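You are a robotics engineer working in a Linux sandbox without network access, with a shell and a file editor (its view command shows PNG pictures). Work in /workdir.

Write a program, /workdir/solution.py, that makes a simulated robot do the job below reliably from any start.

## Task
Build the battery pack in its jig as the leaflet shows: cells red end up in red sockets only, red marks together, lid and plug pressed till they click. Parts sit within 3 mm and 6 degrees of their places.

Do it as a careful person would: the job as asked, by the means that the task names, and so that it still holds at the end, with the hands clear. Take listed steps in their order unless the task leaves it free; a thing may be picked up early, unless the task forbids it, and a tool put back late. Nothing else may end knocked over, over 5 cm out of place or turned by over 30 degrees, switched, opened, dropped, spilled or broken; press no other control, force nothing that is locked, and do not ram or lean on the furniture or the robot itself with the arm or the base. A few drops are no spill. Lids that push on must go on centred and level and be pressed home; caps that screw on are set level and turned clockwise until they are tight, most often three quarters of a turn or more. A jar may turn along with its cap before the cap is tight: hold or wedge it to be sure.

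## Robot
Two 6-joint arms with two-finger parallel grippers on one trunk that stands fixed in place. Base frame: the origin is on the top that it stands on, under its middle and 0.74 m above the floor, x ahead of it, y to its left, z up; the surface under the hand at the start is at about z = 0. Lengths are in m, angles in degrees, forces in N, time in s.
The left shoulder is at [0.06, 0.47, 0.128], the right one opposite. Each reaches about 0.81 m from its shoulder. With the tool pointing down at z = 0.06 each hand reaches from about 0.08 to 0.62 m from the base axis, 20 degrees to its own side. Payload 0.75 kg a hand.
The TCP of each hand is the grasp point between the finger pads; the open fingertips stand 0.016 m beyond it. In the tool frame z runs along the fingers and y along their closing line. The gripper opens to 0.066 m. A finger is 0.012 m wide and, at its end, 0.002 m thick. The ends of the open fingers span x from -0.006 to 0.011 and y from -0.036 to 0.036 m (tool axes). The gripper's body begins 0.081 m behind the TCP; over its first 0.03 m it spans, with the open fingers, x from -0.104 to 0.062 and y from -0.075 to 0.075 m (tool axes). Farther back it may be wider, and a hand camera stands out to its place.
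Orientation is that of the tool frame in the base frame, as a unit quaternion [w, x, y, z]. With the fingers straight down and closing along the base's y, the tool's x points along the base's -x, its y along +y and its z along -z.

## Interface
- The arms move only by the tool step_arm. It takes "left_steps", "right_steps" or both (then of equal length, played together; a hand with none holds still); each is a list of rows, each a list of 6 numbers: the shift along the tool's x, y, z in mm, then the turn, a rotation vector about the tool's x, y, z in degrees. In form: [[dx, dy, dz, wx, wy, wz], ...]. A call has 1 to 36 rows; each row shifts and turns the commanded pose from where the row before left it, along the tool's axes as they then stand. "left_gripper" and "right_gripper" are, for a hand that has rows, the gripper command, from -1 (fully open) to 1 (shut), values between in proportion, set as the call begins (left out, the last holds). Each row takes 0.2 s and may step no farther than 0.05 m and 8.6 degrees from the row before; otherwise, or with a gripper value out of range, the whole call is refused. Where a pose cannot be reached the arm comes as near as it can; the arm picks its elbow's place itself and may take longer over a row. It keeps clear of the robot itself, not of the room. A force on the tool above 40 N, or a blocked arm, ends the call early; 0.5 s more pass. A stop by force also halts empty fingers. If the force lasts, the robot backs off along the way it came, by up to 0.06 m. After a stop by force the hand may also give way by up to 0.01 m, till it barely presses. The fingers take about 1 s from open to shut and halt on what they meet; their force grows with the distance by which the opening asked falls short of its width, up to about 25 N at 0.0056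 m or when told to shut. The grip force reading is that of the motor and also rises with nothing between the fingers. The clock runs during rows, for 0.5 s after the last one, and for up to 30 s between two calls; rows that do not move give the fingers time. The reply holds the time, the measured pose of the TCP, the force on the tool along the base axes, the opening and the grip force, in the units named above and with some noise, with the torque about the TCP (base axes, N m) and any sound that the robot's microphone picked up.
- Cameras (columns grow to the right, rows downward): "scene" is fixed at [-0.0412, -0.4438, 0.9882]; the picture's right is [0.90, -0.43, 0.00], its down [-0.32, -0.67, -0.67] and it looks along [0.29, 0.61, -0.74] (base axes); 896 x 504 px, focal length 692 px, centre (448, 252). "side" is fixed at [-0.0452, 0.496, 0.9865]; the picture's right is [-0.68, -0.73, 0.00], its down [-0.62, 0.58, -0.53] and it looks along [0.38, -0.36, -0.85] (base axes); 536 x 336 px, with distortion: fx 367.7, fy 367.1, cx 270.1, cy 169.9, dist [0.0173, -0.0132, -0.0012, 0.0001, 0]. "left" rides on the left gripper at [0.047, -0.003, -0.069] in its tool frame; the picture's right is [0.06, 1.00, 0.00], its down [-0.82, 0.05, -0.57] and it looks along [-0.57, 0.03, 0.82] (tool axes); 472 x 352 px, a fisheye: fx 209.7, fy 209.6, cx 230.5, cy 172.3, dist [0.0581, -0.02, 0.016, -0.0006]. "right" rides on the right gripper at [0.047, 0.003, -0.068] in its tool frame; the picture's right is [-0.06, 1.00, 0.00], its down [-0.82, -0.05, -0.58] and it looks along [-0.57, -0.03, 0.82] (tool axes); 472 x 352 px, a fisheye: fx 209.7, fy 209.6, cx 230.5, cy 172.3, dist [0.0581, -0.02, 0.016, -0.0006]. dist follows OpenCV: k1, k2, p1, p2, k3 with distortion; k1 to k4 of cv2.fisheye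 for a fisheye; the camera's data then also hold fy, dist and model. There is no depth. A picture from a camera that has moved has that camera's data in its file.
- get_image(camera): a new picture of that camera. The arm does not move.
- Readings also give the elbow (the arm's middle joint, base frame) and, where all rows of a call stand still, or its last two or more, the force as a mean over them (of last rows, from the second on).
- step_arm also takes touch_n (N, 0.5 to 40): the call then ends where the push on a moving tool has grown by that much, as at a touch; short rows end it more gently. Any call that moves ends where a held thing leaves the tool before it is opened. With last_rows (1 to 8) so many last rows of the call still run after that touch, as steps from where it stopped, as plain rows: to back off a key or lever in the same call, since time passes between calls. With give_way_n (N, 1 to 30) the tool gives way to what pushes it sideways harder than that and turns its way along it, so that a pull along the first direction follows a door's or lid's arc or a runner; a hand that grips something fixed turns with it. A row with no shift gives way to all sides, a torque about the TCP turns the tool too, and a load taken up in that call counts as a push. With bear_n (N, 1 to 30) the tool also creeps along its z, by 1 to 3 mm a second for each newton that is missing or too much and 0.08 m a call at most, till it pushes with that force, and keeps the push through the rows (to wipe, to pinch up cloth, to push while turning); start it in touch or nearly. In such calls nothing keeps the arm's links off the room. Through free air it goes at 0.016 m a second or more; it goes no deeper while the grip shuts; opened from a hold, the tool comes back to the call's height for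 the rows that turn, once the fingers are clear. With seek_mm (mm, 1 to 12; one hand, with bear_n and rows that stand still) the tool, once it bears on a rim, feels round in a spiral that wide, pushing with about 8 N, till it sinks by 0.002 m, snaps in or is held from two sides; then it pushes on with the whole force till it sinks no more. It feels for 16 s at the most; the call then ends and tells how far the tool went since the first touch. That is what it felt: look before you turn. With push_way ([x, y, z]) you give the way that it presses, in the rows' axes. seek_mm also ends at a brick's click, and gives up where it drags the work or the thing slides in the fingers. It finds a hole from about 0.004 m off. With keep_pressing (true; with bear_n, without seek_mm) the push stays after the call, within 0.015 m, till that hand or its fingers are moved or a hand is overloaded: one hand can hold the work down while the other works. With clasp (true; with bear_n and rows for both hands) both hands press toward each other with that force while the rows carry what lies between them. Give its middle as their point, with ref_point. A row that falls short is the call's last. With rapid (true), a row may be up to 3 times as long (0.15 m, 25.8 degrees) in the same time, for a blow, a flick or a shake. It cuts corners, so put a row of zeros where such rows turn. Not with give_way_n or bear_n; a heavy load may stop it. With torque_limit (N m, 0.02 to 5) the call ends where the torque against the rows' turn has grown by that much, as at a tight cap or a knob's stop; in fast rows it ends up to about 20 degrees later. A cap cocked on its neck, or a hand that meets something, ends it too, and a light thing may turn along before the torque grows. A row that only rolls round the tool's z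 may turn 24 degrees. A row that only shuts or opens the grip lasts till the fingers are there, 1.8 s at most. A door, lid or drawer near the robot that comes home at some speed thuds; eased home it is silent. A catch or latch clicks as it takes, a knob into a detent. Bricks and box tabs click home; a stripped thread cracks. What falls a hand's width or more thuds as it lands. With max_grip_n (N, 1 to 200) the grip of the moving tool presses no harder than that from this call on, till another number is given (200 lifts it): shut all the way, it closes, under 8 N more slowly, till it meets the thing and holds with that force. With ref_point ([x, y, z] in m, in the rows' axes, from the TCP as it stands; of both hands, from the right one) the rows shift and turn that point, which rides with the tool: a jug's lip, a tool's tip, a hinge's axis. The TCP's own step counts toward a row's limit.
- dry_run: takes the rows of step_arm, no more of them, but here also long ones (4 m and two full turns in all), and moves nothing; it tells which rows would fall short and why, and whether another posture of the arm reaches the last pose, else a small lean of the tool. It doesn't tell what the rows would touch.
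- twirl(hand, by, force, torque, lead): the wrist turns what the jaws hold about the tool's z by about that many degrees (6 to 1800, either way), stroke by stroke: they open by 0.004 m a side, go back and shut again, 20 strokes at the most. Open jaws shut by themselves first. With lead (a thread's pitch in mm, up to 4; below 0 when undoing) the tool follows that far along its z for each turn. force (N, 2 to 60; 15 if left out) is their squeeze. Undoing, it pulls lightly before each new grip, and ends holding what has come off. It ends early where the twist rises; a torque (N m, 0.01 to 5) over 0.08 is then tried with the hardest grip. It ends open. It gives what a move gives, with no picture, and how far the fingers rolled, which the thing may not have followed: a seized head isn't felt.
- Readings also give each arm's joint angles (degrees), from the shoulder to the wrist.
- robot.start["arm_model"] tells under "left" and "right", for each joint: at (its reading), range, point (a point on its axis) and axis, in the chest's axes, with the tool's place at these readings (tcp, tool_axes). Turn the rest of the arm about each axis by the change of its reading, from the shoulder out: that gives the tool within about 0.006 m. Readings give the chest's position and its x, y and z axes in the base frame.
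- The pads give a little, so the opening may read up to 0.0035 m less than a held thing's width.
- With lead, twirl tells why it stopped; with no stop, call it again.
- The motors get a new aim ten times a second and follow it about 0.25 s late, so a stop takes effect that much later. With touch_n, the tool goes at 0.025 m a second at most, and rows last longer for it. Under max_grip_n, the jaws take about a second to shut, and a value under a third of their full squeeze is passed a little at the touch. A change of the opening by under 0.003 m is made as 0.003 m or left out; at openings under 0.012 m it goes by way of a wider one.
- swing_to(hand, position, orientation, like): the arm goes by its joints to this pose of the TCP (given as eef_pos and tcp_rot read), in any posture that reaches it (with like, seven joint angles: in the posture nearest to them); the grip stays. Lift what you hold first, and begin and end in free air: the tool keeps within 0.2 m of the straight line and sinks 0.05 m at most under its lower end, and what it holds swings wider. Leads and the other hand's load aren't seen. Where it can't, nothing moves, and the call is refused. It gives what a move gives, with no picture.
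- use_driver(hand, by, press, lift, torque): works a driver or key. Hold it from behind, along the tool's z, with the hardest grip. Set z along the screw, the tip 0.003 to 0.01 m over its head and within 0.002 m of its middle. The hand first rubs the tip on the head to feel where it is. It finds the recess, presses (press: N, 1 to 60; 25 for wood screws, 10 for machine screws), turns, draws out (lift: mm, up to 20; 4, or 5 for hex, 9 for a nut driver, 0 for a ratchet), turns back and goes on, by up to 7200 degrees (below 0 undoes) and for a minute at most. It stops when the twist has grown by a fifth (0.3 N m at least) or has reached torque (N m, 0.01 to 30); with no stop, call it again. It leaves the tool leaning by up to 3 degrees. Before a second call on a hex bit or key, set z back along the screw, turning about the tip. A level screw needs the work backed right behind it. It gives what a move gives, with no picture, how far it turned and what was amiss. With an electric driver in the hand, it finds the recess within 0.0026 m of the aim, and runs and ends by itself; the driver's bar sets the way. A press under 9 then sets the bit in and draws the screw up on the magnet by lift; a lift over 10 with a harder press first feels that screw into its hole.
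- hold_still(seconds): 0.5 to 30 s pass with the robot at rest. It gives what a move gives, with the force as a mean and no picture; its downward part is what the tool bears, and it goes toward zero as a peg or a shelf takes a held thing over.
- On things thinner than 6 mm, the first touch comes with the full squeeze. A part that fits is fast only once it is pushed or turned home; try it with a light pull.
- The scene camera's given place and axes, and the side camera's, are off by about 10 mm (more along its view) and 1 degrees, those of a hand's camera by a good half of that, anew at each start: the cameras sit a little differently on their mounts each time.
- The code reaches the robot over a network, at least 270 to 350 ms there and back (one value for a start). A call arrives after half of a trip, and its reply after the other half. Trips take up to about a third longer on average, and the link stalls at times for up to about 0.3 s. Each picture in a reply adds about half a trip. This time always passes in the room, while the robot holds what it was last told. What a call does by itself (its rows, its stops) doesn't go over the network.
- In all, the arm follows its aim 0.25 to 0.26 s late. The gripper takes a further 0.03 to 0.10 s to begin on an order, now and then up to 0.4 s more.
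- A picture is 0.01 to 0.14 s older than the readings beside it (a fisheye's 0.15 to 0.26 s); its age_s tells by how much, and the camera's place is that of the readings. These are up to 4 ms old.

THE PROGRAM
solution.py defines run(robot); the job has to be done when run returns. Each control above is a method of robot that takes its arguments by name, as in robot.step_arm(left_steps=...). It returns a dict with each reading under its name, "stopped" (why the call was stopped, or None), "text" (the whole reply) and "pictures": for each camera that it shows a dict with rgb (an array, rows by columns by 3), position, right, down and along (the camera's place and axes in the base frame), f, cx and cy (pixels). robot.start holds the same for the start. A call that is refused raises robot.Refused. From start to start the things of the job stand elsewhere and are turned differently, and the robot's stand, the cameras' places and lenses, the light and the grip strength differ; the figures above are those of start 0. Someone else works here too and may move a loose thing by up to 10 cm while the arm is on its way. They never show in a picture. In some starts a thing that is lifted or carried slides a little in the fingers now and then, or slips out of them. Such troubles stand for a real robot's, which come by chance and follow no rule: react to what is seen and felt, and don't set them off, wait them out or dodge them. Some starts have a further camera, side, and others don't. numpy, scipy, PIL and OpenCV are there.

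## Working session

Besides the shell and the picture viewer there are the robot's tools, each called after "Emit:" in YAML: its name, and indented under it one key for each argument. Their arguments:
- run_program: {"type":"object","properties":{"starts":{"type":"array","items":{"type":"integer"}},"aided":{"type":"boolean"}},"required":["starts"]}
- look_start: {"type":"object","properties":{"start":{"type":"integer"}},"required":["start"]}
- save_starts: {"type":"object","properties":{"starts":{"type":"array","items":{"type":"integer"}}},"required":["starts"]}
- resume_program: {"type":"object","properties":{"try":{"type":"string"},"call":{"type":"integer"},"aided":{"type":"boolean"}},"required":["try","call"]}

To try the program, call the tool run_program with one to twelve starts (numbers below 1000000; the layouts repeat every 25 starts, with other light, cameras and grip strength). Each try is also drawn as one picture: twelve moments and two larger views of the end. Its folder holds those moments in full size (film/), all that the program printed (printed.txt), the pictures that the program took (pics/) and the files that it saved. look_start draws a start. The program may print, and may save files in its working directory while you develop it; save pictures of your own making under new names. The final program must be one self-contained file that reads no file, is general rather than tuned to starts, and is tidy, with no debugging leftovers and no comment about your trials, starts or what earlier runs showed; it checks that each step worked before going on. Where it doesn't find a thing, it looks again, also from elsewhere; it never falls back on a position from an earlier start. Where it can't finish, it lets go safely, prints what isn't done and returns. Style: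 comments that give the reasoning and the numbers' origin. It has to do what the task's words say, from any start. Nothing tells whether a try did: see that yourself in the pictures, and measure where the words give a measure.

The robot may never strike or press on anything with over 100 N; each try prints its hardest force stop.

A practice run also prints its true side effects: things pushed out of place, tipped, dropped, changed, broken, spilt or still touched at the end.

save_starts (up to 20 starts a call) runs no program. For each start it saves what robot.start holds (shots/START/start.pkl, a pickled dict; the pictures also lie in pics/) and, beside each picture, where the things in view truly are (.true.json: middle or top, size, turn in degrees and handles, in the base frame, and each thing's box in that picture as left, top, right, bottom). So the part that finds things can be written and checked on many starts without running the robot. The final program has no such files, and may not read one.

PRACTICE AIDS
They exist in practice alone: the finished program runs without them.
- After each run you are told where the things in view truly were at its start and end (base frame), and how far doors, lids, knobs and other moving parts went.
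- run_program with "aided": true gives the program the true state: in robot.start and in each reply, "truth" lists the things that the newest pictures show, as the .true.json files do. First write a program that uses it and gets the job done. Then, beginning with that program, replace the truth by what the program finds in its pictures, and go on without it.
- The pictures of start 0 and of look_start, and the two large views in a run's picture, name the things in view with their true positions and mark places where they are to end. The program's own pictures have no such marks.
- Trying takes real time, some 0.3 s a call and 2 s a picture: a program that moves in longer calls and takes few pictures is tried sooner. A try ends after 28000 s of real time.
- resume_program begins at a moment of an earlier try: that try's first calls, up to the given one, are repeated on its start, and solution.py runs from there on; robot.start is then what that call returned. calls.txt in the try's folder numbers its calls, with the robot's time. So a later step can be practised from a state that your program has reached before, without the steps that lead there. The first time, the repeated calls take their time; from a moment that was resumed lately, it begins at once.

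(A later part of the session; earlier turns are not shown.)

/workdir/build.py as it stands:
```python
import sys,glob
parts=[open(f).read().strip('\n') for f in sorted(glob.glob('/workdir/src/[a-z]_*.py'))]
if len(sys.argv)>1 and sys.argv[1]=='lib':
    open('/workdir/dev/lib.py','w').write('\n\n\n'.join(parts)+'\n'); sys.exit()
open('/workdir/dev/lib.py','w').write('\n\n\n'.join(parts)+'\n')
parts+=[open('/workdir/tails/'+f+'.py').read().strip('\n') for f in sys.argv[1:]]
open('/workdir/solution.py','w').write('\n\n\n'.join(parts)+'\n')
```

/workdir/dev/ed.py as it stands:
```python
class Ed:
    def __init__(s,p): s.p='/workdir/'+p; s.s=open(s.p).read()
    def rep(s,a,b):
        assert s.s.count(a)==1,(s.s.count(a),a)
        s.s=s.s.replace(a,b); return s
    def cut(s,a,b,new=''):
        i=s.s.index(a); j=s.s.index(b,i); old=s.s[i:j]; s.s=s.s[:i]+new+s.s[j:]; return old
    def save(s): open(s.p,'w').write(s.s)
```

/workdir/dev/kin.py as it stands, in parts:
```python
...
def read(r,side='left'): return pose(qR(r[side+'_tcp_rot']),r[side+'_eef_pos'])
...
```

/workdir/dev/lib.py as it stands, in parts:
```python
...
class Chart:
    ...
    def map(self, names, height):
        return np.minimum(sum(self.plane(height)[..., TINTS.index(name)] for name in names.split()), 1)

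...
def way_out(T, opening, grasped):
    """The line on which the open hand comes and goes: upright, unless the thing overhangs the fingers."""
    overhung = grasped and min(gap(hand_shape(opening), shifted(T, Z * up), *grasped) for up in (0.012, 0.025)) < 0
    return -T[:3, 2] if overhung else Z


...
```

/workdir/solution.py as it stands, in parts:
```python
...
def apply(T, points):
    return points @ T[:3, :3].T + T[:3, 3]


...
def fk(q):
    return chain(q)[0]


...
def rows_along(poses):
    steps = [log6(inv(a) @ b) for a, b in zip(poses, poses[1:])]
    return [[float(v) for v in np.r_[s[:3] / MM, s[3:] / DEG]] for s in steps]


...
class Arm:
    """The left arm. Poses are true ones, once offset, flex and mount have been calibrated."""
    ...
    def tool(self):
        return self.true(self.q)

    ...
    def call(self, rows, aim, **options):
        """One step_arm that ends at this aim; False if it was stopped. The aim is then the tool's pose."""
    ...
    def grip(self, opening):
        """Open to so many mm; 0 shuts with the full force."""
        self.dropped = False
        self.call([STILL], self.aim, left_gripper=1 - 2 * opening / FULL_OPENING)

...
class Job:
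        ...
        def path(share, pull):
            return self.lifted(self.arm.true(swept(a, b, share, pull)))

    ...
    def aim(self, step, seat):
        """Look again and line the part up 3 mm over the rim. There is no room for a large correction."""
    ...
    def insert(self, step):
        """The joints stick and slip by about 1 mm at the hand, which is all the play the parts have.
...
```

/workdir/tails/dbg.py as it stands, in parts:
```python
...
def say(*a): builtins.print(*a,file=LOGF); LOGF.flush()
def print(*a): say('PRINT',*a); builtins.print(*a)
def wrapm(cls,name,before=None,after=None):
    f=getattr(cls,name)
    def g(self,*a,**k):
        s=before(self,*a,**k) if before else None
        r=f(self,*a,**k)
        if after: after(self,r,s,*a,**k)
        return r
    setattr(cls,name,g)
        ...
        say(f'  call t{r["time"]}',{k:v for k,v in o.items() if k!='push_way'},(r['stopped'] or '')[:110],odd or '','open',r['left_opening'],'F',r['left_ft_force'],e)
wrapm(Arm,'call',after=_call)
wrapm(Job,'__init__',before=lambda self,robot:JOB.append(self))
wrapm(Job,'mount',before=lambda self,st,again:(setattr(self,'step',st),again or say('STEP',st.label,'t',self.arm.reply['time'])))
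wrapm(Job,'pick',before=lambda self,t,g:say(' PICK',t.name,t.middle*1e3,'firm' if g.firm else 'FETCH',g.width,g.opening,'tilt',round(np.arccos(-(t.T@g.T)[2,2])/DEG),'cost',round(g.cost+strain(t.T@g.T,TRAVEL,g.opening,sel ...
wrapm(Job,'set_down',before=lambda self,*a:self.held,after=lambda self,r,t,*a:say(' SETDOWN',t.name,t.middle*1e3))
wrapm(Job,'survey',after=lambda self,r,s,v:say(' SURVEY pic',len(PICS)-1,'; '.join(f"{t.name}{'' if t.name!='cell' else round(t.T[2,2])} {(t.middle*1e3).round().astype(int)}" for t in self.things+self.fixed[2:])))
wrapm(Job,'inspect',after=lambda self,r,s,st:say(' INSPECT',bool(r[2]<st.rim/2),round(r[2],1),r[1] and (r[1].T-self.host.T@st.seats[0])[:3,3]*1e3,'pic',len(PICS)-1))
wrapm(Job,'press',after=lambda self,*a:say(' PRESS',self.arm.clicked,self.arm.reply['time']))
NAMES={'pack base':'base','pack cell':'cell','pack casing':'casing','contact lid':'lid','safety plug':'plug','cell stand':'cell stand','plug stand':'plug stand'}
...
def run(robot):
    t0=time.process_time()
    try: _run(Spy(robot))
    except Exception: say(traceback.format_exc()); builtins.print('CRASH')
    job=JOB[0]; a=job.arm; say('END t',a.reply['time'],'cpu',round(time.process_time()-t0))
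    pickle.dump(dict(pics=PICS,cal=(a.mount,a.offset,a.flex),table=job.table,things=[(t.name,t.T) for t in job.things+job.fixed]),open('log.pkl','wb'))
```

```bash
cd /workdir && python dev/summ.py 021; awk '/STEP cell 2/,/STEP cell 3/' runs/021_start16/log.txt | grep -v "fit jig\|fit pack" | cut -c1-190 | head -70
```

```text
start12 BUILT pre:0(Fpl) c3:1[DROP +3s [pick]]! c5:1~+29s~+33s~+60s lid:2~+23sP plug:1s~+26s! t 985.5 cpu 42
start16 BUILT c1:2~+2s~+29s~+38s c2:15ssss~+35s~+117s~+121s~+169s<the cell did not go in>~+197s!~+34s~+48s~+94s~+179s<the cell did not go in>!~+25s~+29s~+54s~+59s~+82s c3:1[DROP +2s [pick]]! c4:7s~+2s~+34s~+43s~+72s~+124s<the cell did not go in>~+183s!~+2s~+31s~+60s c5:2~+2s~+33s~+44s c6:3~+2s~+46s casing:1(Fca)[DROP +10s [set_down]]!~+8s lid:4s~+2s~+13s plug:1s(Fpl)~+2s~+2s! t 2089.8 cpu 81
start22 BUILT casing:1(Fca) plug:1s(Fpl) t 945.3 cpu 34
start23 BUILT c1:1~+36s c5:1~+34s lid:1P t 819.3 cpu 33
start24 BUILT c3:1~+9s c5:1~+36s c6:1~+41s casing:1s(Fca)~+8s lid:1[DROP +6s [rise, travel]]!P plug:1s(Fpl) t 1006.1 cpu 37
STEP cell 2 t 240.0
 PICK cell [300.3  81.4  36.7] firm 21 40 tilt 0 cost 0.0 q [-58.  24.  86.  -0.  70.   2.]
   fit cell pic34 q0.72 n95 [-0.4 -0.8 -0.9 -0.1 -0.1 -0. ] at [299.8  80.6  35.9]
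   fit cell pic35 q0.72 n111 [-0.1  0.2 -0.4  0.  -0.   0. ] at [299.7  80.8  35.5]
   fit cell(held) pic36 q0.67 n101 [ 1.1 -2.   0.2  0.   0.4 -0. ] at [299.9  81.7  62.6]
   fit cell pic36 q0.72 n101 [ 0.9 -1.8  1.3 -0.4  0.6  0. ] at [299.8  82.   63.7]
   fit cell pic36 q0.72 n101 [ 0.9 -1.8  7.2 -0.3  0.6  0. ] at [299.8  81.9  63.6]
   fit cell(held) pic37 q0.74 n101 [ 2.2 -0.   0.3 -0.3  0.4  0. ] at [370.1 213.3 136.9]
   fit cell pic37 q0.79 n100 [ 1.9 -0.1  1.2 -0.7  0.3  0. ] at [369.8 213.3 137.8]
   fit cell pic37 q0.79 n101 [ 1.9 -0.1  7.1 -0.6  0.3  0. ] at [369.8 213.2 137.7]
   fit cell(held) pic38 q0.71 n83 [ 2.3  0.1  0.3 -0.1  0.3  0. ] at [370.2 213.5  72.9]
   fit cell pic38 q0.76 n85 [ 0.6 -0.1  1.1 -0.6  3.3  0. ] at [368.5 213.3  73.7]
   fit cell pic38 q0.76 n85 [ 0.7 -0.3  6.9 -0.9  3.2  0. ] at [368.6 213.2  73.5]
  line [ 0.5 -1.5 26.9 -0.1 -0.6 -0. ] -> [ 2.8 -1.5 21.4 -0.5 -0.6 -0. ] F [1.8, -1.3, 11.8]
   fit cell(held) pic39 q0.14 n87 [ 0.   0.3 -0.   0.  -0.   0. ] at [369.2 213.7  74. ]
   fit cell pic39 q0.82 n85 [-0.5  0.4  1.3  0.5  5.3 -0. ] at [368.7 213.9  75.3]
   fit cell pic39 q0.83 n87 [-0.3  0.5  7.2  0.6  5.   0. ] at [368.9 214.   75.2]
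 SLID cell +35s [-2.2  0.2 -1.3 -0.6  5.  -0. ] pic 39
   fit cell(held) pic40 q0.70 n104 [-0.  -0.1 -0.  -0.1 -0.   0. ] at [369.1 213.3 137.4]
   fit cell pic40 q0.78 n102 [ 0.6 -0.2  0.1 -0.4 -1.5  0. ] at [369.7 213.2 137.5]
   fit cell pic40 q0.79 n103 [ 0.6 -0.2  6.  -0.4 -1.4  0. ] at [369.7 213.2 137.4]
   fit cell(held) pic41 q0.81 n83 [-0.1 -0.1  0.  -0.1  0.   0. ] at [370.  212.4  73. ]
   fit cell pic41 q0.81 n83 [-0.7 -0.1  0.1 -0.3  1.3  0. ] at [369.4 212.3  73.1]
   fit cell pic41 q0.81 n83 [-0.6 -0.2  5.9 -0.3  1.2  0. ] at [369.5 212.3  72.9]
   fit cell(held) pic42 q0.66 n103 [-0.  -0.1 -0.  -0.2  0.  -0. ] at [369.7 209.9 139.8]
   fit cell pic42 q0.73 n102 [ 0.7 -0.2  0.1 -0.4 -1.6  0. ] at [370.4 209.8 139.8]
   fit cell pic42 q0.74 n103 [ 0.7 -0.2  6.  -0.4 -1.6  0. ] at [370.4 209.8 139.8]
   fit cell(held) pic43 q0.80 n81 [-0.1 -0.1  0.  -0.2  0.1  0. ] at [369.  212.2  72.3]
   fit cell pic43 q0.80 n82 [-0.7 -0.2  0.1 -0.5  1.4  0. ] at [368.4 212.1  72.3]
   fit cell pic43 q0.81 n83 [-0.6 -0.3  6.  -0.6  1.4  0. ] at [368.4 212.1  72.2]
  line [-2.2  0.3 25.1 -0.2 -0.  -0. ] -> [ 2.3 -0.4 22.6 -0.6 -0.7 -0. ] F [0.7, 0.3, 11.5]
   fit cell(held) pic44 q0.77 n87 [-0.1 -0.1  0.  -0.1  0.1 -0. ] at [371.4 212.3  75. ]
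   fit cell pic44 q0.75 n89 [-2.3 -0.   0.5 -0.   4.4  0. ] at [369.2 212.3  75.4]
   fit cell pic44 q0.75 n88 [-2.3 -0.   6.4 -0.   4.6  0. ] at [369.2 212.3  75.3]
  line [ 0.7  1.5 23.4  0.3  0.2 -0. ] -> [ 4.7 -1.3 21.7 -0.5 -0.9 -0. ] F [4.1, -0.3, 13.9]
  call t376.6 {'bear_n': 9, 'seek_mm': 3}  ['the left tool went since the first touch: [0.0007, 0.0002, -0.0019]'] open 0.0198 F [-1.8, 3.7, 10.8] [ 5.  -1.  19.8 -0.4 -0.7 -0. ]
   fit cell(held) pic45 q0.48 n87 [1.7 0.1 0.2 0.  0.2 0. ] at [372.2 211.2  71.7]
   fit cell pic45 q0.79 n85 [-0.9 -0.4  2.1 -0.8  2.7  0. ] at [369.6 210.7  73.5]
   fit cell pic45 q0.79 n85 [-0.9 -0.5  8.  -0.8  2.6  0. ] at [369.6 210.7  73.4]
 SLID cell +117s [-0.5 -0.1 -2.2  0.8  2.7 -0.1] pic 45
   fit cell(held) pic46 q0.62 n106 [-0.   0.2 -0.1  0.1  0.1 -0. ] at [370.4 213.1 137.5]
   fit cell pic46 q0.76 n107 [-0.7  0.4 -0.   0.6  1.4  0. ] at [369.7 213.4 137.6]
   fit cell pic46 q0.79 n107 [-0.6  0.4  5.8  0.6  1.4  0. ] at [369.8 213.4 137.4]
 SLID cell +121s [ 0.   0.1  0.1 -0.6  1.4  0.1] pic 46
   fit cell(held) pic47 q0.80 n83 [-0.  -0.1  0.1 -0.   0.   0. ] at [370.3 212.7  72.5]
   fit cell pic47 q0.84 n82 [-2.  -0.   0.7 -0.   3.6  0. ] at [368.3 212.7  73. ]
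   fit cell pic47 q0.81 n83 [-1.8 -0.1  6.5 -0.1  3.4  0. ] at [368.5 212.7  72.8]
  line [-1.6  0.7 25.6  0.1 -0.2 -0. ] -> [ 0.3 -0.8 22.8 -0.4 -0.6 -0. ] F [-1.4, 1.5, 13.1]
   fit cell(held) pic48 q0.76 n86 [ 0.1 -0.1  0.1 -0.1  0.1  0. ] at [370.6 211.6  74.2]
   fit cell pic48 q0.87 n84 [-2.8  0.2  1.1  0.6  5.   0. ] at [367.7 212.   75.2]
   fit cell pic48 q0.81 n83 [-2.4  0.2  6.7  0.5  4.5  0. ] at [368.2 211.9  74.8]
  line [ 0.7 -0.1 25.7 -0.1  0.2 -0. ] -> [ 6.5 -0.5 21.7 -0.6 -0.9 -0. ] F [1.9, 0.4, 13.0]
  call t428.0 {'bear_n': 9, 'seek_mm': 4}  ['the left tool went since the first touch: [0.0053, 0.0003, -0.0043]'] open 0.0198 F [8.5, -3.1, 10.2] [12.1 -0.2 17.2 -0.6 -1.2 -0. ]
   fit cell(held) pic49 q0.49 n79 [ 1.8 -0.4  0.1 -0.1  0.2  0. ] at [367.7 210.1  71.1]
   fit cell pic49 q0.86 n79 [-1.5  0.   3.8  0.1  3.2  0. ] at [364.4 210.6  74.8]
   fit cell pic49 q0.87 n78 [-1.3 -0.   9.6  0.   3.1  0. ] at [364.6 210.6  74.6]
 SLID cell +169s [-0.6 -0.  -3.7 -0.   3.1 -0. ] pic 49
   fit cell(held) pic50 q0.50 n111 [-0.2 -0.   0.1 -0.  -0.1 -0. ] at [368.1 212.2 137.1]
   fit cell pic50 q0.60 n103 [ 3.1 -0.1 -0.3  0.1 -6.1 -0. ] at [371.4 212.2 136.7]
   fit cell pic50 q0.59 n101 [ 3.2 -0.   5.6  0.  -6.1 -0. ] at [371.5 212.2 136.6]
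   fit cell(held) pic51 q0.83 n77 [-0.2  0.   0.1  0.1 -0.1 -0. ] at [367.7 213.1  71.6]
   fit cell pic51 q0.86 n76 [ 0.4  0.1  0.1  0.1 -1.3 -0. ] at [368.3 213.1  71.7]
   fit cell pic51 q0.84 n76 [ 0.5  0.1  6.   0.2 -1.4  0. ] at [368.4 213.1  71.6]
PRINT cell 2: the cell did not go in
   fit cell(held) pic52 q0.51 n100 [-0.2  0.1  0.   0.1 -0.1 -0. ] at [434.  217.3 137.5]
   fit cell pic52 q0.74 n94 [ 3.1 -0.2 -0.4 -0.5 -6.   0. ] at [437.3 217.  137.1]
   fit cell pic52 q0.71 n94 [ 3.1 -0.3  5.6 -0.5 -6.   0. ] at [437.3 217.  137.1]
 SLID cell +197s [-0.8 -0.   1.   0.5 -6.  -0.1] pic 52
 SETDOWN cell [439.  217.8  34.9]
   fit cell pic54 q0.13 n129 [-0.6  1.  -0.1 -0.4 -1.1  0. ] at [372.3 214.   50.9]
```

```bash
cd /workdir && cat dev/aimerr.py; cat dev/tru.py; python dev/aimerr.py 021 2>&1 | tail; for r in 018 020 021; do echo $r; grep "^STEP\|^  line" runs/${r}_start16/log.txt | python -c "
import sys,re
o=[]
for l in sys.stdin:
    if l.startswith('STEP'): o.append('\n'+l[5:].split(' t ')[0]+':')
    else:
        m=re.findall(r'\[([^\]]*)\]',l)
        if len(m)==3:
            a,b=[list(map(float,x.split())) for x in m[:2]]
            if a[2]>22 and b[2]<a[2]: o.append(f'({a[0]},{a[1]})'+(f'IN({b[0]},{b[1]})' if b[2]<18.5 else ''))
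print(' '.join(o))"; done
```

```text
"""per run: mean error of the believed (cell - pack) against the truth at the aim pictures, in the hand's forward/side axes"""
from tru import *
import glob,re
def vec(s): return np.array([float(v) for v in s.split()])
for r in sorted(glob.glob(f'/workdir/runs/{sys.argv[1]}*/log.pkl')):
    run=r.split('/')[3]; D,arm,view=loadrun(run); A=aligner(D); L=open(f'/workdir/runs/{run}/log.txt').read().split('\n'); E=[]; Q=[]; ok=[]
    for k,l in enumerate(L):
        m=re.match(r'   fit pack pic(\d+) q([\d.]+)',l)
        if m and L[k+1].startswith('  line') and any('cell(held)' in x for x in L[k-5:k]):
            i=int(m[1]); F={f[3]:f for f in D['pics'][i]['fits']}; h=[x for x in L[k-5:k] if 'cell(held)' in x][-1]
            c=vec(h.split('[')[2].split(']')[0])*MM if 'SLID' not in L[k-1] else F['cell'][1][:3,3]
            t=truth_near(D,A,i,'cell',c); b=truth_near(D,A,i,'base',c)
            if not(t and b): continue
            new=F['pack'][1][:3,3]; old=new-vec(l.split('[')[1].split(']')[0])[:3]*MM; true=A[:3,:3]@(np.array(t['centre'])-b['centre'])
            fw=np.cross(Z,view(i).camera[:3,0]); fw/=norm(fw); B=np.array([fw,np.cross(fw,Z)])
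            E.append(np.r_[B@(c-new-true),B@(c-old-true),c[2]-t['centre'][2]]*1e3); Q.append(float(m[2])); ok.append(vec(L[k+1].split('[')[2].split(']')[0])[2]<18.5)
    if E: print(run,len(E),'in',sum(ok),'new',np.mean(E,0)[:2].round(1),'+-',np.std(E,0)[:2].round(1),'old',np.mean(E,0)[2:4].round(1),'z',np.mean(E,0)[4].round(1),'q',min(Q),np.median(Q).round(2))
"""python dev/tru.py RUN name pic,pic : best logged fit against the truth (in my frame)"""
from show import *
NAMES={'pack base':'base','pack cell':'cell','pack casing':'casing','contact lid':'lid','safety plug':'plug','cell stand':'cell stand','plug stand':'plug stand'}
def aligner(D):
    J=D['things'][0][1]; a=wrap(heading(J)+np.pi/2); c=apply(pose(p=SHOULDER)@flat(0,0,0,-a)@pose(p=-SHOULDER),J[:3,3])
    return J@inv(flat(.26+.05*round((c[0]-.26)/.05),.215,0,-np.pi/2))
def truth_near(D,A,i,name,p):
    c=[t for t in D['pics'][i]['truth'] or [] if NAMES.get(t['name'])==name]
    return min(c,key=lambda t:norm(apply(A,np.array(t['centre']))-p)) if c else None
if __name__=='__main__':
    D,arm,view=loadrun(sys.argv[1]); A=aligner(D); name=sys.argv[2]
    for i in map(int,sys.argv[3].split(',')):
        f=[x for x in D['pics'][i]['fits'] if x[3]==name]; p=apply(f[0][1],SH[name].middle) if f else np.zeros(3); t=truth_near(D,A,i,name,p)
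        print(i,'fit',p*1e3,f and (round(np.arccos(f[0][1][2,2])/DEG,1),round(f[0][4],2)),'true',t and (apply(A,np.array(t['centre']))*1e3,t['tilt'],t['yaw'],t.get('foot_top_z')))
021_start12 6 in 6 new [-0.2  0.8] +- [0.5 0.3] old [-0.2  0.8] z 0.5 q 0.44 0.58
021_start16 30 in 6 new [-0.6  0. ] +- [0.7 0.5] old [-0.   0.2] z -0.7 q 0.34 0.54
021_start22 6 in 6 new [-0.1  0.5] +- [0.5 0.2] old [-0.4  0.4] z 0.1 q 0.4 0.49
021_start23 6 in 6 new [-0.  -0.3] +- [0.6 0.4] old [-0.3 -0.2] z 1.0 q 0.48 0.54
021_start24 6 in 6 new [ 0.  -0.1] +- [0.3 0.7] old [-0.1  0.1] z 0.8 q 0.41 0.56
018

base: 
cell 1: (-0.8,-0.2) (0.1,-0.8)IN(0.6,-0.9) 
cell 2: (0.2,0.3)IN(0.3,0.9) 
cell 3: (0.5,-0.7)IN(-0.5,-2.8) 
cell 4: (-0.2,-0.1) (1.1,0.7)IN(1.3,-0.7) 
cell 5: (-0.3,0.3)IN(-0.6,-1.3) 
cell 6: (-0.9,1.2)IN(-1.8,-1.8) 
casing:
020

base: 
cell 1: (-0.7,0.7)IN(0.3,0.8) 
cell 2: (-0.3,0.3)IN(-0.2,0.7) 
cell 3: (0.5,0.0) (-0.5,-0.1) (0.1,0.2) (-0.1,-0.1)IN(-0.7,-5.2) 
cell 4: (-1.0,0.8) (-0.7,0.1) (0.2,0.4) (-0.1,-0.4) (0.3,0.8) (0.7,0.9)IN(1.8,-0.5) 
cell 5: (0.3,0.3)IN(-0.7,-0.3) 
cell 6: (0.2,-1.2) (0.4,-0.1) (-0.5,0.0) (-0.2,0.8) (0.7,0.3) (-0.6,0.4) (0.6,0.2)IN(-1.5,-2.5) 
casing: (-0.3,0.0)IN(-0.2,0.6) 
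lid: 
plug:
021

base: 
cell 1: (0.3,-0.1) (0.9,-0.4)IN(1.8,-0.9) 
cell 2: (0.5,-1.5) (-2.2,0.3) (0.7,1.5) (-1.6,0.7) (0.7,-0.1) (-0.5,0.1) (-0.1,0.8) (1.6,0.3) (-0.5,0.4) (1.5,1.3) (1.1,1.2) (-0.4,0.5) (-1.4,-0.2) (1.9,0.2) (-3.0,0.6)IN(-1.2,0.6) 
cell 3: (-0.3,-0.4)IN(-0.1,-0.6) 
cell 4: (0.3,-0.2) (-0.6,0.5) (-0.8,0.7) (-1.2,1.7) (-1.6,1.0) (0.3,0.1) (1.1,-0.7)IN(2.1,-0.7) 
cell 5: (-0.5,-0.0) (-0.0,0.8)IN(-0.8,2.8) 
cell 6: (0.6,-0.9) (0.3,0.8) (1.0,1.3)IN(-0.5,-1.5) 
casing: (-0.2,0.6) (0.3,-1.0)IN(-0.4,-1.3) 
lid: 
plug:
```

```bash
cd /workdir
head -c 1500 runs/021_start16/calls.txt; ls runs/021_start16 | head; python - <<'EOF'
import re,glob,numpy as np
for d in sorted(glob.glob('/workdir/runs/02[01]*/log.txt')):
    A=[];Dd=[];cur=''
    for l in open(d):
        if l.startswith('STEP'): cur=l
        if l.startswith('  line') and 'cell' in cur:
            m=re.findall(r'\[([^\]]*)\]',l)
            if len(m)==3:
                a,b=[np.array(list(map(float,x.split()))) for x in m[:2]]
                if a[2]>22 and b[2]<a[2]:
                    A.append(a[:3]-[0,0,25])
                    if b[2]<18.5: Dd.append((b-a)[:2])
    print(d.split('/')[3],len(A),'start rms',np.sqrt(np.mean(np.square(A),0)).round(1),'drift',np.mean(Dd,0).round(1),np.std(Dd,0).round(1))
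EOF
```

```text
1 2.1 s step_arm
2 2.4 s get_image
3 4.8 s step_arm
4 5.1 s get_image
5 7.5 s step_arm
6 7.8 s get_image
7 10.6 s step_arm
8 10.9 s get_image
9 13.3 s step_arm
10 13.6 s get_image
11 16.2 s step_arm
12 16.5 s get_image
13 19.1 s step_arm
14 19.4 s get_image
15 21.8 s step_arm
16 22.1 s get_image
17 24.7 s step_arm
18 25.0 s get_image
19 28.4 s step_arm
20 28.7 s get_image
21 32.1 s step_arm
22 32.4 s get_image
23 37.4 s step_arm
24 37.7 s get_image
25 41.2 s step_arm
26 41.5 s get_image
27 44.9 s step_arm
28 45.2 s get_image
29 48.6 s step_arm
30 48.9 s get_image
31 63.3 s step_arm
32 63.6 s get_image
33 66.0 s step_arm
34 66.3 s get_image
35 67.8 s step_arm
36 69.0 s step_arm
37 70.2 s step_arm
38 71.6 s step_arm
39 73.0 s step_arm
40 74.5 s step_arm
41 75.9 s step_arm
42 77.3 s step_arm
43 79.3 s step_arm
44 81.7 s step_arm
45 82.0 s get_image
46 84.7 s step_arm
47 91.2 s step_arm
48 91.5 s get_image
49 93.0 s step_arm
50 94.2 s step_arm
51 95.7 s step_arm
52 97.1 s step_arm
53 98.5 s step_arm
54 99.9 s step_arm
55 101.3 s step_arm
56 102.8 s step_arm
57 104.2 s step_arm
58 105.6 s step_arm
59 107.0 s step_arm
60 108.4 s step_arm
61 109.8 s step_arm
62 111.2 s step_arm
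63 112.7 s step_arm
64 113.0 s get_image
65 114.6 s step_arm
66 115.9 s step_arm
67 117.1 s step_arm
68 118.3 s step_arm
69 120.3 s step_arm
70 121.7 s step_arm
71 122.0 s get_image
72 123.6 s step_arm
73 125.8 s step_arm
74 128.1 s step_arm
75 135.7 s step_arm
76 136.0 s get_image
77 140.2 s step_arm
78 140.calls.txt
film
film.png
log.pkl
log.txt
pics
printed.txt
solution.py
020_start12 6 start rms [0.9 0.9 1.2] drift [-0.1  0.5] [1.  1.2]
020_start16 20 start rms [0.5 0.5 0.7] drift [-0.2 -1.6] [1.1 1.9]
020_start17 6 start rms [0.5 0.7 0.5] drift [-0.4  0.6] [0.7 0.8]
020_start18 6 start rms [0.7 0.8 0.6] drift [0.2 0.2] [1.3 1. ]
020_start19 6 start rms [0.8 0.7 1.2] drift [ 0.  -0.1] [1.  0.6]
020_start20 6 start rms [0.6 0.4 1. ] drift [0.  0.3] [0.8 0.5]
020_start21 6 start rms [0.6 1.  0.8] drift [-0.6  0.8] [0.9 1.1]
020_start7 6 start rms [0.7 0.4 1.2] drift [-1.  -0.3] [1.1 0.7]
021_start12 6 start rms [0.4 0.2 0.6] drift [-0.   0.5] [0.8 0.7]
021_start16 30 start rms [1.1 0.8 0.9] drift [ 0.3 -0.2] [1.1 1.4]
021_start22 6 start rms [0.7 0.6 0.5] drift [0. 0.] [1.  0.7]
021_start23 6 start rms [0.6 0.5 0.7] drift [-0.   0.1] [0.7 1. ]
021_start24 6 start rms [0.8 0.5 0.6] drift [0.2 0.3] [0.9 0.8]
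```

```bash
cd /workdir && python dev/tru.py 021_start16 cell 35,36,37,38,39,40,41,42,43,44,45,46,47,48 | sed 's/np.float64//g; s/array//g'; python dev/tru.py 021_start16 base 38,41 | sed 's/np.float64//g; s/array//g'; grep "fit pack pic\(38\|41\|43\|47\) " runs/021_start16/log.txt; python dev/show.py 021_start16 37,38,41,47 2.2 2 260 2>&1 | tail -3
```

```text
35 fit [299.68  80.78  35.36] ((0.5), (0.72)) true (([299.97,  79.49,  35.01]), 0, 0.0, [0.0, 0.07])
36 fit [299.78  81.99  63.56] ((0.9), (0.72)) true (([299.97,  80.49,  64.01]), 1, 0.0, [0.028, 0.099])
37 fit [369.8  213.25 137.55] ((0.2), (0.79)) true (([370.04, 212.47, 137.99]), 0, 60.0, [0.103, 0.174])
38 fit [368.49 213.33  73.51] ((3.2), (0.76)) true (([371.03, 212.46,  73.99]), 0, 60.0, [0.039, 0.109])
39 fit [368.85 213.97  75.05] ((4.7), (0.83)) true (([370.03, 213.46,  75.99]), 3, 59.0, [0.04, 0.112])
40 fit [369.74 213.24 137.26] ((1.1), (0.79)) true (([370.04, 212.47, 137.99]), 1, 59.0, [0.103, 0.174])
41 fit [370.02 212.41  72.87] ((0.3), (0.81)) true (([371.03, 211.46,  73.99]), 1, 59.0, [0.039, 0.109])
42 fit [370.44 209.81 139.62] ((2.0), (0.74)) true (([371.04, 209.47, 140.99]), 2, 59.0, [0.105, 0.176])
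43 fit [368.42 212.05  72.09] ((1.8), (0.81)) true (([370.03, 211.46,  72.99]), 1, 59.0, [0.038, 0.109])
44 fit [371.42 212.3   74.82] ((0.2), (0.77)) true (([371.03, 211.46,  75.99]), 2, 57.0, [0.041, 0.112])
45 fit [369.57 210.69  73.39] ((2.7), (0.79)) true (([370.03, 210.46,  74.99]), 4, 56.0, [0.039, 0.11])
46 fit [369.79 213.35 137.28] ((1.7), (0.79)) true (([370.04, 212.47, 137.99]), 2, 56.0, [0.103, 0.174])
47 fit [368.27 212.75  72.88] ((3.8), (0.84)) true (([371.03, 212.46,  73.99]), 0, 56.0, [0.038, 0.109])
48 fit [367.68 212.01  75.02] ((5.2), (0.87)) true (([370.03, 211.46,  74.99]), 2, 56.0, [0.04, 0.111])
38 fit [0. 0. 0.] [] true (([361.03, 212.46,  50.99]), 0, -90.0, [0.008, 0.094])
41 fit [0. 0. 0.] [] true (([362.03, 212.46,  50.99]), 0, -90.0, [0.008, 0.094])
   fit pack pic38 q0.68 n623 [-0.6  0.3 -0.  -0.   0.1 -0.2] at [360.3 213.1   8. ]
   fit pack pic41 q0.56 n751 [-0.3  0.1 -0.  -0.   0.1 -0.3] at [360.7 213.    8. ]
   fit pack pic43 q0.57 n749 [-0.9  0.6 -0.  -0.   0.1 -0.3] at [360.2 213.2   8. ]
   fit pack pic47 q0.61 n796 [-0.5  0.1 -0.  -0.   0.1 -0.1] at [360.5 212.9   8. ]
```

View /tmp/s.png

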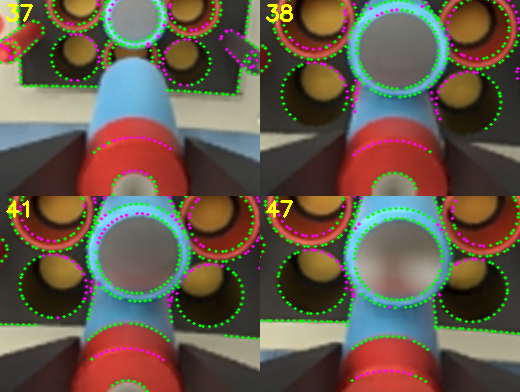

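```bash
cd /workdir && python - <<'EOF'
import sys; sys.path.insert(0,'dev')
from ed import Ed
e=Ed('tails/dbg.py')
e.rep("wrapm(Arm,'call',after=_call)","""wrapm(Arm,'call',after=_call)
LAGS=[]
def _lag(self,ok,s,rows,aim,**o):
    import sys; f=sys._getframe(); st=[]
    while f: st.append(f.f_code.co_name); f=f.f_back
    st=[n for n in st if n not in('g','_lag','call','play','<genexpr>','follow')]
    LAGS.append(dict(aim=aim.copy(),q0=s[0],aim0=s[1],q=self.q.copy(),way=self.way.copy(),ok=ok,by=st[:3],n=len(rows),F=self.reply['left_ft_force'],o=list(o)))
wrapm(Arm,'call',before=lambda self,*a,**k:(self.q.copy(),self.aim.copy()),after=_lag)""")
e.rep("pickle.dump(dict(pics=PICS,","pickle.dump(dict(lags=LAGS,pics=PICS,")
e.save()
EOF
cat > tails/drop.py <<'EOF'
# forced drops, for testing the recovery only
import os
RNG=np.random.default_rng(int(os.getcwd().split('start')[-1].split('/')[0]) if 'start' in os.getcwd() else None)
DROPS=dict(FORCE); ARMED=[None]
def _arm(self,step):
    if step.label in DROPS and ARMED[0] is None:
        lo,hi=DROPS.pop(step.label); ARMED[0]=RNG.uniform(lo,hi)
wrapm(Job,'approach',before=_arm)
_play=Arm.play
def play(self,aims):
    import sys; f=sys._getframe(); st=[]
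    while f: st.append(f.f_code.co_name); f=f.f_back
    if ARMED[0] is None or 'travel' not in st or 'rise' in st: return _play(self,aims)
    share,ARMED[0]=ARMED[0],None; k=int(np.clip(round(share*len(aims))-1,0,len(aims)-1)); j=JOB[0]
    if k: _play(self,aims[:k])
    part=aims[k:k+3] if share>0 else [self.aim]*3
    self.call(rows_along([fk(q) for q in [self.aim,*part]]),part[-1],left_gripper=max(-1,1-2*(j.grasp.width+10)/66))
    say(' DROP',j.held.name,f'forced{share:.2f}','at',apply(self.tool@j.in_hand,j.held.shape.middle)*1e3)
    self.grip(0); self.dropped=True; self.reply=dict(self.reply,stopped='x: the held thing left the tool'); return False
Arm.play=play
EOF
echo "FORCE={'cell 1':(-.2,.7),'cell 2':(0,.7),'cell 4':(0,.7),'plug':(-.2,.7)}" > tails/f1.py; python build.py dbg f1 drop; python -c "import ast;ast.parse(open('solution.py').read())"
```

```text
(no output)
```

Emit:
run_program:
  starts: [16,1,5,9,13,20]
  aided: true

```text
start 16: the program ran to its end; ended at 1224 s after 741 calls; force stops 0; side effects: none; picture: runs/022_start16/film.png
truly, at the start (base frame, m): pack base middle [0.17, 0.215, 0.043], turned 124.0 degrees; pack cell middle [0.298, 0.082, 0.035], turned 0.0 degrees; pack cell middle [0.245, 0.412, 0.04], turned -93.0 degrees; pack cell middle [0.272, 0.489, 0.035], turned 127.0 degrees; pack cell middle [0.295, 0.362, 0.04], turned -93.0 degrees; pack cell middle [0.479, 0.202, 0.035], turned -151.0 degrees; pack cell middle [0.349, 0.407, 0.04], turned -93.0 degrees; pack casing middle [0.508, 0.109, 0.035], turned -130.0 degrees; contact lid middle [0.381, 0.007, 0.01], turned 105.0 degrees; safety plug middle [0.531, 0.342, 0.007], turned -28.0 degrees; motor arm middle [0.387, -0.273, 0.018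], turned -89.0 degrees; motor arm middle [0.458, -0.273, 0.018], turned -86.0 degrees; motor arm middle [0.315, -0.273, 0.018], turned -93.0 degrees; cell stand middle [0.296, 0.386, 0.011], turned -93.0 degrees; leaflet middle [0.679, -0.505, 0.133], turned -90.0 degrees; motor arm middle [0.252, -0.273, 0.018], turned -88.0 degrees
truly, at the end (base frame, m): pack base middle [0.359, 0.215, 0.051], turned -90.0 degrees; pack cell middle [0.159, -0.018, 0.011], turned -151.0 degrees; pack cell middle [0.347, 0.216, 0.051], turned -122.0 degrees; pack cell middle [0.347, 0.241, 0.051], turned 25.0 degrees; pack cell middle [0.372, 0.241, 0.051], turned 138.0 degrees; pack cell middle [0.372, 0.216, 0.051], turned -124.0 degrees; pack cell middle [0.347, 0.191, 0.051], turned -57.0 degrees; pack casing middle [0.508, 0.109, 0.035], turned -130.0 degrees; contact lid middle [0.382, 0.006, 0.01], turned 105.0 degrees; safety plug middle [0.531, 0.342, 0.007], turned -28.0 degrees; speed controller middle [0.275, -0.14, 0.005], turned -82.0 degrees; flight controller middle [0.355, -0.14, 0.005], turned -104.0 degrees; motor arm middle [0.387, -0.273, 0.018], turned -89.0 degrees; motor arm middle [0.458, -0.273, 0.018], turned -86.0 degrees; motor arm middle [0.315, -0.273, 0.018], turned -93.0 degrees; flight camera middle [0.425, -0.141, 0.013], turned -78.0 degrees
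cell 1: the held thing left the tool
cell 2: the held thing left the tool
cell 4: the held thing left the tool
cell 6: no cell is to be seen
cell 6: no cell is to be seen
cell 6: no cell is to be seen
cell 6: no cell is to be seen
cell 6: no cell is to be seen
cell 6: no cell is to be seen
cell 6: no cell is to be seen
cell 6: no cell is to be seen
Stopped: gave up on the cell 6.
Not done: cell 6, casing, lid, plug.

start 1: the program ran to its end; ended at 1236 s after 733 calls; force stops 0; side effects: none; picture: runs/022_start1/film.png
truly, at the start (base frame, m): pack base middle [0.287, 0.058, 0.043], turned 165.0 degrees; pack cell middle [0.221, 0.216, 0.035], turned -165.0 degrees; pack cell middle [0.257, 0.431, 0.04], turned -97.0 degrees; pack cell middle [0.308, 0.425, 0.04], turned -97.0 degrees; pack cell middle [0.303, 0.377, 0.04], turned -97.0 degrees; pack cell middle [0.423, 0.256, 0.035], turned 118.0 degrees; pack cell middle [0.36, 0.419, 0.04], turned -97.0 degrees; pack casing middle [0.153, 0.135, 0.035], turned 0.0 degrees; contact lid middle [0.399, -0.062, 0.01], turned 3.0 degrees; safety plug middle [0.471, 0.38, 0.01], turned -149.0 degrees; leaflet middle [0.629, -0.505, 0.133], turned -90.0 degrees; motor arm middle [0.408, -0.273, 0.018], turned -86.0 degrees; motor arm middle [0.337, -0.273, 0.018], turned -89.0 degrees; cell stand middle [0.306, 0.401, 0.011], turned -97.0 degrees; motor arm middle [0.265, -0.273, 0.018], turned -93.0 degrees; plug stand middle [0.439, 0.367, 0.007], turned -100.0 degrees
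truly, at the end (base frame, m): pack base middle [0.309, 0.215, 0.051], turned -90.0 degrees; pack cell middle [0.322, 0.216, 0.051], turned -101.0 degrees; pack cell middle [0.297, 0.19, 0.051], turned -64.0 degrees; pack cell middle [0.297, 0.24, 0.051], turned -125.0 degrees; pack cell middle [0.321, 0.24, 0.051], turned 74.0 degrees; pack cell middle [0.449, 0.164, 0.01], turned 31.0 degrees; pack cell middle [0.297, 0.215, 0.051], turned -124.0 degrees; pack casing middle [0.153, 0.135, 0.035], turned 0.0 degrees; contact lid middle [0.399, -0.062, 0.01], turned 3.0 degrees; safety plug middle [0.471, 0.38, 0.01], turned -149.0 degrees; leaflet middle [0.629, -0.505, 0.133], turned -90.0 degrees; flight controller middle [0.305, -0.14, 0.005], turned -104.0 degrees; flight camera middle [0.375, -0.141, 0.013], turned -78.0 degrees; motor arm middle [0.408, -0.273, 0.018], turned -86.0 degrees; speed controller middle [0.225, -0.14, 0.005], turned -82.0 degrees; motor arm middle [0.337, -0.273, 0.018], turned -89.0 degrees
base: it is not in its seat
cell 1: the held thing left the tool
cell 2: the held thing left the tool
cell 4: the held thing left the tool
cell 4: the cell is not where it was
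cell 6: no cell is to be seen
cell 6: no cell is to be seen
cell 6: no cell is to be seen
cell 6: no cell is to be seen
cell 6: no cell is to be seen
cell 6: no cell is to be seen
cell 6: no cell is to be seen
cell 6: no cell is to be seen
Stopped: gave up on the cell 6.
Not done: cell 6, casing, lid, plug.

start 5: the program ran to its end; ended at 541 s after 322 calls; force stops 0; side effects: none; picture: runs/022_start5/film.png
truly, at the start (base frame, m): pack base middle [0.146, 0.098, 0.043], turned -53.0 degrees; pack cell middle [0.258, 0.182, 0.035], turned 70.0 degrees; pack cell middle [0.274, 0.387, 0.04], turned -83.0 degrees; pack cell middle [0.255, 0.486, 0.035], turned 128.0 degrees; pack cell middle [0.331, 0.346, 0.04], turned -83.0 degrees; pack cell middle [0.455, 0.257, 0.035], turned 68.0 degrees; pack cell middle [0.377, 0.4, 0.04], turned -83.0 degrees; pack casing middle [0.488, 0.09, 0.035], turned 30.0 degrees; contact lid middle [0.274, 0.027, 0.01], turned -73.0 degrees; safety plug middle [0.517, 0.427, 0.007], turned -140.0 degrees; motor arm middle [0.387, -0.273, 0.018], turned -89.0 degrees; motor arm middle [0.458, -0.273, 0.018], turned -86.0 degrees; motor arm middle [0.315, -0.273, 0.018], turned -93.0 degrees; leaflet middle [0.679, -0.505, 0.133], turned -90.0 degrees; motor arm middle [0.252, -0.273, 0.018], turned -88.0 degrees; cell stand middle [0.328, 0.37, 0.011], turned -83.0 degrees
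truly, at the end (base frame, m): pack base middle [0.359, 0.215, 0.051], turned -90.0 degrees; pack cell middle [0.347, 0.24, 0.051], turned 39.0 degrees; pack cell middle [0.285, 0.359, 0.033], turned -161.0 degrees; pack cell middle [0.372, 0.216, 0.051], turned 123.0 degrees; pack cell middle [0.347, 0.215, 0.051], turned -100.0 degrees; pack cell middle [0.484, 0.272, 0.011], turned 119.0 degrees; pack cell middle [0.471, 0.339, 0.011], turned 7.0 degrees; pack casing middle [0.488, 0.09, 0.035], turned 30.0 degrees; contact lid middle [0.274, 0.027, 0.01], turned -73.0 degrees; safety plug middle [0.517, 0.427, 0.007], turned -140.0 degrees; cell stand middle [0.328, 0.37, 0.011], turned -83.0 degrees; plug stand middle [0.497, 0.377, 0.007], turned -84.0 degrees; motor arm middle [0.387, -0.273, 0.018], turned -89.0 degrees; motor arm middle [0.458, -0.273, 0.018], turned -86.0 degrees; motor arm middle [0.315, -0.273, 0.018], turned -93.0 degrees; leaflet middle [0.679, -0.505, 0.133], turned -90.0 degrees
cell 1: the held thing left the tool
cell 2: the held thing left the tool
cell 4: the held thing left the tool
CRASH

start 9: the program ran to its end; ended at 875 s after 509 calls; force stops 0; side effects: none; picture: runs/022_start9/film.png
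truly, at the start (base frame, m): pack base middle [0.455, 0.191, 0.043], turned 122.0 degrees; pack cell middle [0.212, 0.281, 0.035], turned -117.0 degrees; pack cell middle [0.209, 0.39, 0.04], turned -88.0 degrees; pack cell middle [0.188, 0.459, 0.035], turned -37.0 degrees; pack cell middle [0.263, 0.344, 0.04], turned -88.0 degrees; pack cell middle [0.472, 0.305, 0.035], turned 98.0 degrees; pack cell middle [0.313, 0.394, 0.04], turned -88.0 degrees; pack casing middle [0.131, 0.132, 0.035], turned 107.0 degrees; contact lid middle [0.433, -0.033, 0.01], turned -114.0 degrees; safety plug middle [0.423, 0.39, 0.013], turned -40.0 degrees; leaflet middle [0.629, -0.505, 0.133], turned -90.0 degrees; motor arm middle [0.408, -0.273, 0.018], turned -86.0 degrees; motor arm middle [0.337, -0.273, 0.018], turned -89.0 degrees; cell stand middle [0.262, 0.368, 0.011], turned -88.0 degrees; motor arm middle [0.265, -0.273, 0.018], turned -93.0 degrees; plug stand middle [0.437, 0.367, 0.007], turned -98.0 degrees
truly, at the end (base frame, m): pack base middle [0.31, 0.215, 0.051], turned -90.0 degrees; pack cell middle [0.19, 0.269, 0.01], turned -89.0 degrees; pack cell middle [0.217, 0.233, 0.011], turned 132.0 degrees; pack cell middle [0.322, 0.215, 0.051], turned -33.0 degrees; pack cell middle [0.298, 0.215, 0.051], turned -101.0 degrees; pack cell middle [0.298, 0.239, 0.051], turned 34.0 degrees; pack cell middle [0.174, 0.314, 0.011], turned 50.0 degrees; pack casing middle [0.131, 0.132, 0.035], turned 107.0 degrees; contact lid middle [0.433, -0.033, 0.01], turned -114.0 degrees; safety plug middle [0.423, 0.39, 0.013], turned -40.0 degrees; leaflet middle [0.629, -0.505, 0.133], turned -90.0 degrees; flight controller middle [0.305, -0.14, 0.005], turned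 -104.0 degrees; flight camera middle [0.375, -0.141, 0.013], turned -78.0 degrees; motor arm middle [0.408, -0.273, 0.018], turned -86.0 degrees; motor arm middle [0.337, -0.273, 0.018], turned -89.0 degrees; speed controller middle [0.225, -0.14, 0.005], turned -82.0 degrees
cell 1: the held thing left the tool
cell 2: the held thing left the tool
cell 3: the held thing left the tool
cell 4: the held thing left the tool
cell 4: no cell is to be seen
cell 4: no cell is to be seen
cell 4: no cell is to be seen
cell 4: no cell is to be seen
cell 4: no cell is to be seen
cell 4: no cell is to be seen
cell 4: no cell is to be seen
Stopped: gave up on the cell 4.
Not done: cell 4, cell 5, cell 6, casing, lid, plug.

start 13: the program ran to its end; ended at 1710 s after 1015 calls; force stops 0; side effects: none; picture: runs/022_start13/film.png
truly, at the start (base frame, m): pack base middle [0.247, 0.079, 0.043], turned -20.0 degrees; pack cell middle [0.172, 0.278, 0.035], turned 108.0 degrees; pack cell middle [0.262, 0.38, 0.04], turned -72.0 degrees; pack cell middle [0.25, 0.504, 0.035], turned 85.0 degrees; pack cell middle [0.327, 0.351, 0.04], turned -72.0 degrees; pack cell middle [0.479, 0.18, 0.035], turned 24.0 degrees; pack cell middle [0.361, 0.413, 0.04], turned -72.0 degrees; pack casing middle [0.441, -0.01, 0.035], turned -82.0 degrees; contact lid middle [0.244, -0.059, 0.01], turned -169.0 degrees; safety plug middle [0.472, 0.508, 0.007], turned -180.0 degrees; motor arm middle [0.387, -0.273, 0.018], turned -89.0 degrees; cell stand middle [0.319, 0.373, 0.011], turned -72.0 degrees; motor arm middle [0.458, -0.273, 0.018], turned -86.0 degrees; motor arm middle [0.315, -0.273, 0.018], turned -93.0 degrees; leaflet middle [0.679, -0.505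, 0.133], turned -90.0 degrees; motor arm middle [0.252, -0.273, 0.018], turned -88.0 degrees
truly, at the end (base frame, m): pack base middle [0.36, 0.219, 0.055], turned -91.0 degrees; pack cell middle [0.371, 0.194, 0.053], turned 29.0 degrees; pack cell middle [0.371, 0.244, 0.057], turned 100.0 degrees; pack cell middle [0.347, 0.244, 0.057], turned -21.0 degrees; pack cell middle [0.347, 0.219, 0.055], turned -84.0 degrees; pack cell middle [0.372, 0.219, 0.055], turned 55.0 degrees; pack cell middle [0.347, 0.194, 0.053], turned 28.0 degrees; pack casing middle [0.36, 0.219, 0.055], turned 90.0 degrees; contact lid middle [0.36, 0.216, 0.1], turned -90.0 degrees; safety plug middle [0.359, 0.228, 0.12], turned 91.0 degrees; motor arm middle [0.387, -0.273, 0.018], turned -89.0 degrees; motor arm middle [0.458, -0.273, 0.018], turned -86.0 degrees; cell stand middle [0.319, 0.374, 0.011], turned -72.0 degrees; motor arm middle [0.315, -0.273, 0.018], turned -93.0 degrees; leaflet middle [0.679, -0.505, 0.133], turned -90.0 degrees; plug stand middle [0.485, 0.375, 0.007], turned -90.0 degrees
cell 1: the held thing left the tool
cell 2: the held thing left the tool
cell 4: the held thing left the tool
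plug: the plug could not be brought into reach
plug: the plug could not be brought into reach
plug: the held thing left the tool
The battery pack is built.

start 20: the program ran to its end; ended at 2140 s after 1174 calls; force stops 0; side effects: cp cell2 on the floor; picture: runs/022_start20/film.png
truly, at the start (base frame, m): pack base middle [0.162, 0.141, 0.043], turned -88.0 degrees; pack cell middle [0.192, 0.294, 0.035], turned 132.0 degrees; pack cell middle [0.256, 0.399, 0.04], turned -92.0 degrees; pack cell middle [0.205, 0.486, 0.035], turned 90.0 degrees; pack cell middle [0.306, 0.349, 0.04], turned -92.0 degrees; pack cell middle [0.358, 0.347, 0.04], turned -92.0 degrees; pack cell middle [0.36, 0.395, 0.04], turned -92.0 degrees; pack casing middle [0.457, 0.252, 0.035], turned 157.0 degrees; contact lid middle [0.283, 0.015, 0.01], turned -80.0 degrees; safety plug middle [0.427, 0.439, 0.007], turned 24.0 degrees; cell stand middle [0.307, 0.373, 0.011], turned -92.0 degrees; leaflet middle [0.629, -0.505, 0.133], turned -90.0 degrees; motor arm middle [0.408, -0.273, 0.018], turned -86.0 degrees; motor arm middle [0.337, -0.273, 0.018], turned -89.0 degrees; plug stand middle [0.435, 0.375, 0.007], turned -90.0 degrees; motor arm middle [0.265, -0.273, 0.018], turned -93.0 degrees
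truly, at the end (base frame, m): pack base middle [0.31, 0.215, 0.051], turned -90.0 degrees; pack cell middle [0.322, 0.216, 0.051], turned 175.0 degrees; pack cell middle [0.213, 0.284, 0.035], turned 52.0 degrees; pack cell middle [0.732, 0.81, -0.729], turned -172.0 degrees; pack cell middle [0.297, 0.216, 0.051], turned -101.0 degrees; pack cell middle [0.298, 0.241, 0.051], turned -123.0 degrees; pack cell middle [0.322, 0.241, 0.051], turned -134.0 degrees; pack casing middle [0.457, 0.252, 0.035], turned 157.0 degrees; contact lid middle [0.283, 0.015, 0.01], turned -80.0 degrees; safety plug middle [0.427, 0.439, 0.007], turned 24.0 degrees; cell stand middle [0.306, 0.373, 0.011], turned -92.0 degrees; leaflet middle [0.629, -0.505, 0.133], turned -90.0 degrees; motor arm middle [0.408, -0.273, 0.018], turned -86.0 degrees; motor arm middle [0.337, -0.273, 0.018], turned -89.0 degrees; plug stand middle [0.435, 0.375, 0.007], turned -90.0 degrees; motor arm middle [0.265, -0.273, 0.018], turned -93.0 degrees
cell 1: the held thing left the tool
cell 2: the held thing left the tool
cell 4: the held thing left the tool
cell 5: the cell could not be brought into reach
cell 5: the cell could not be brought into reach
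cell 5: the cell could not be brought into reach
cell 5: the cell could not be brought into reach
cell 5: the cell could not be brought into reach
cell 5: the cell could not be brought into reach
cell 5: the cell could not be brought into reach
cell 5: the cell could not be brought into reach
Stopped: gave up on the cell 5.
Not done: cell 5, cell 6, casing, lid, plug.
```

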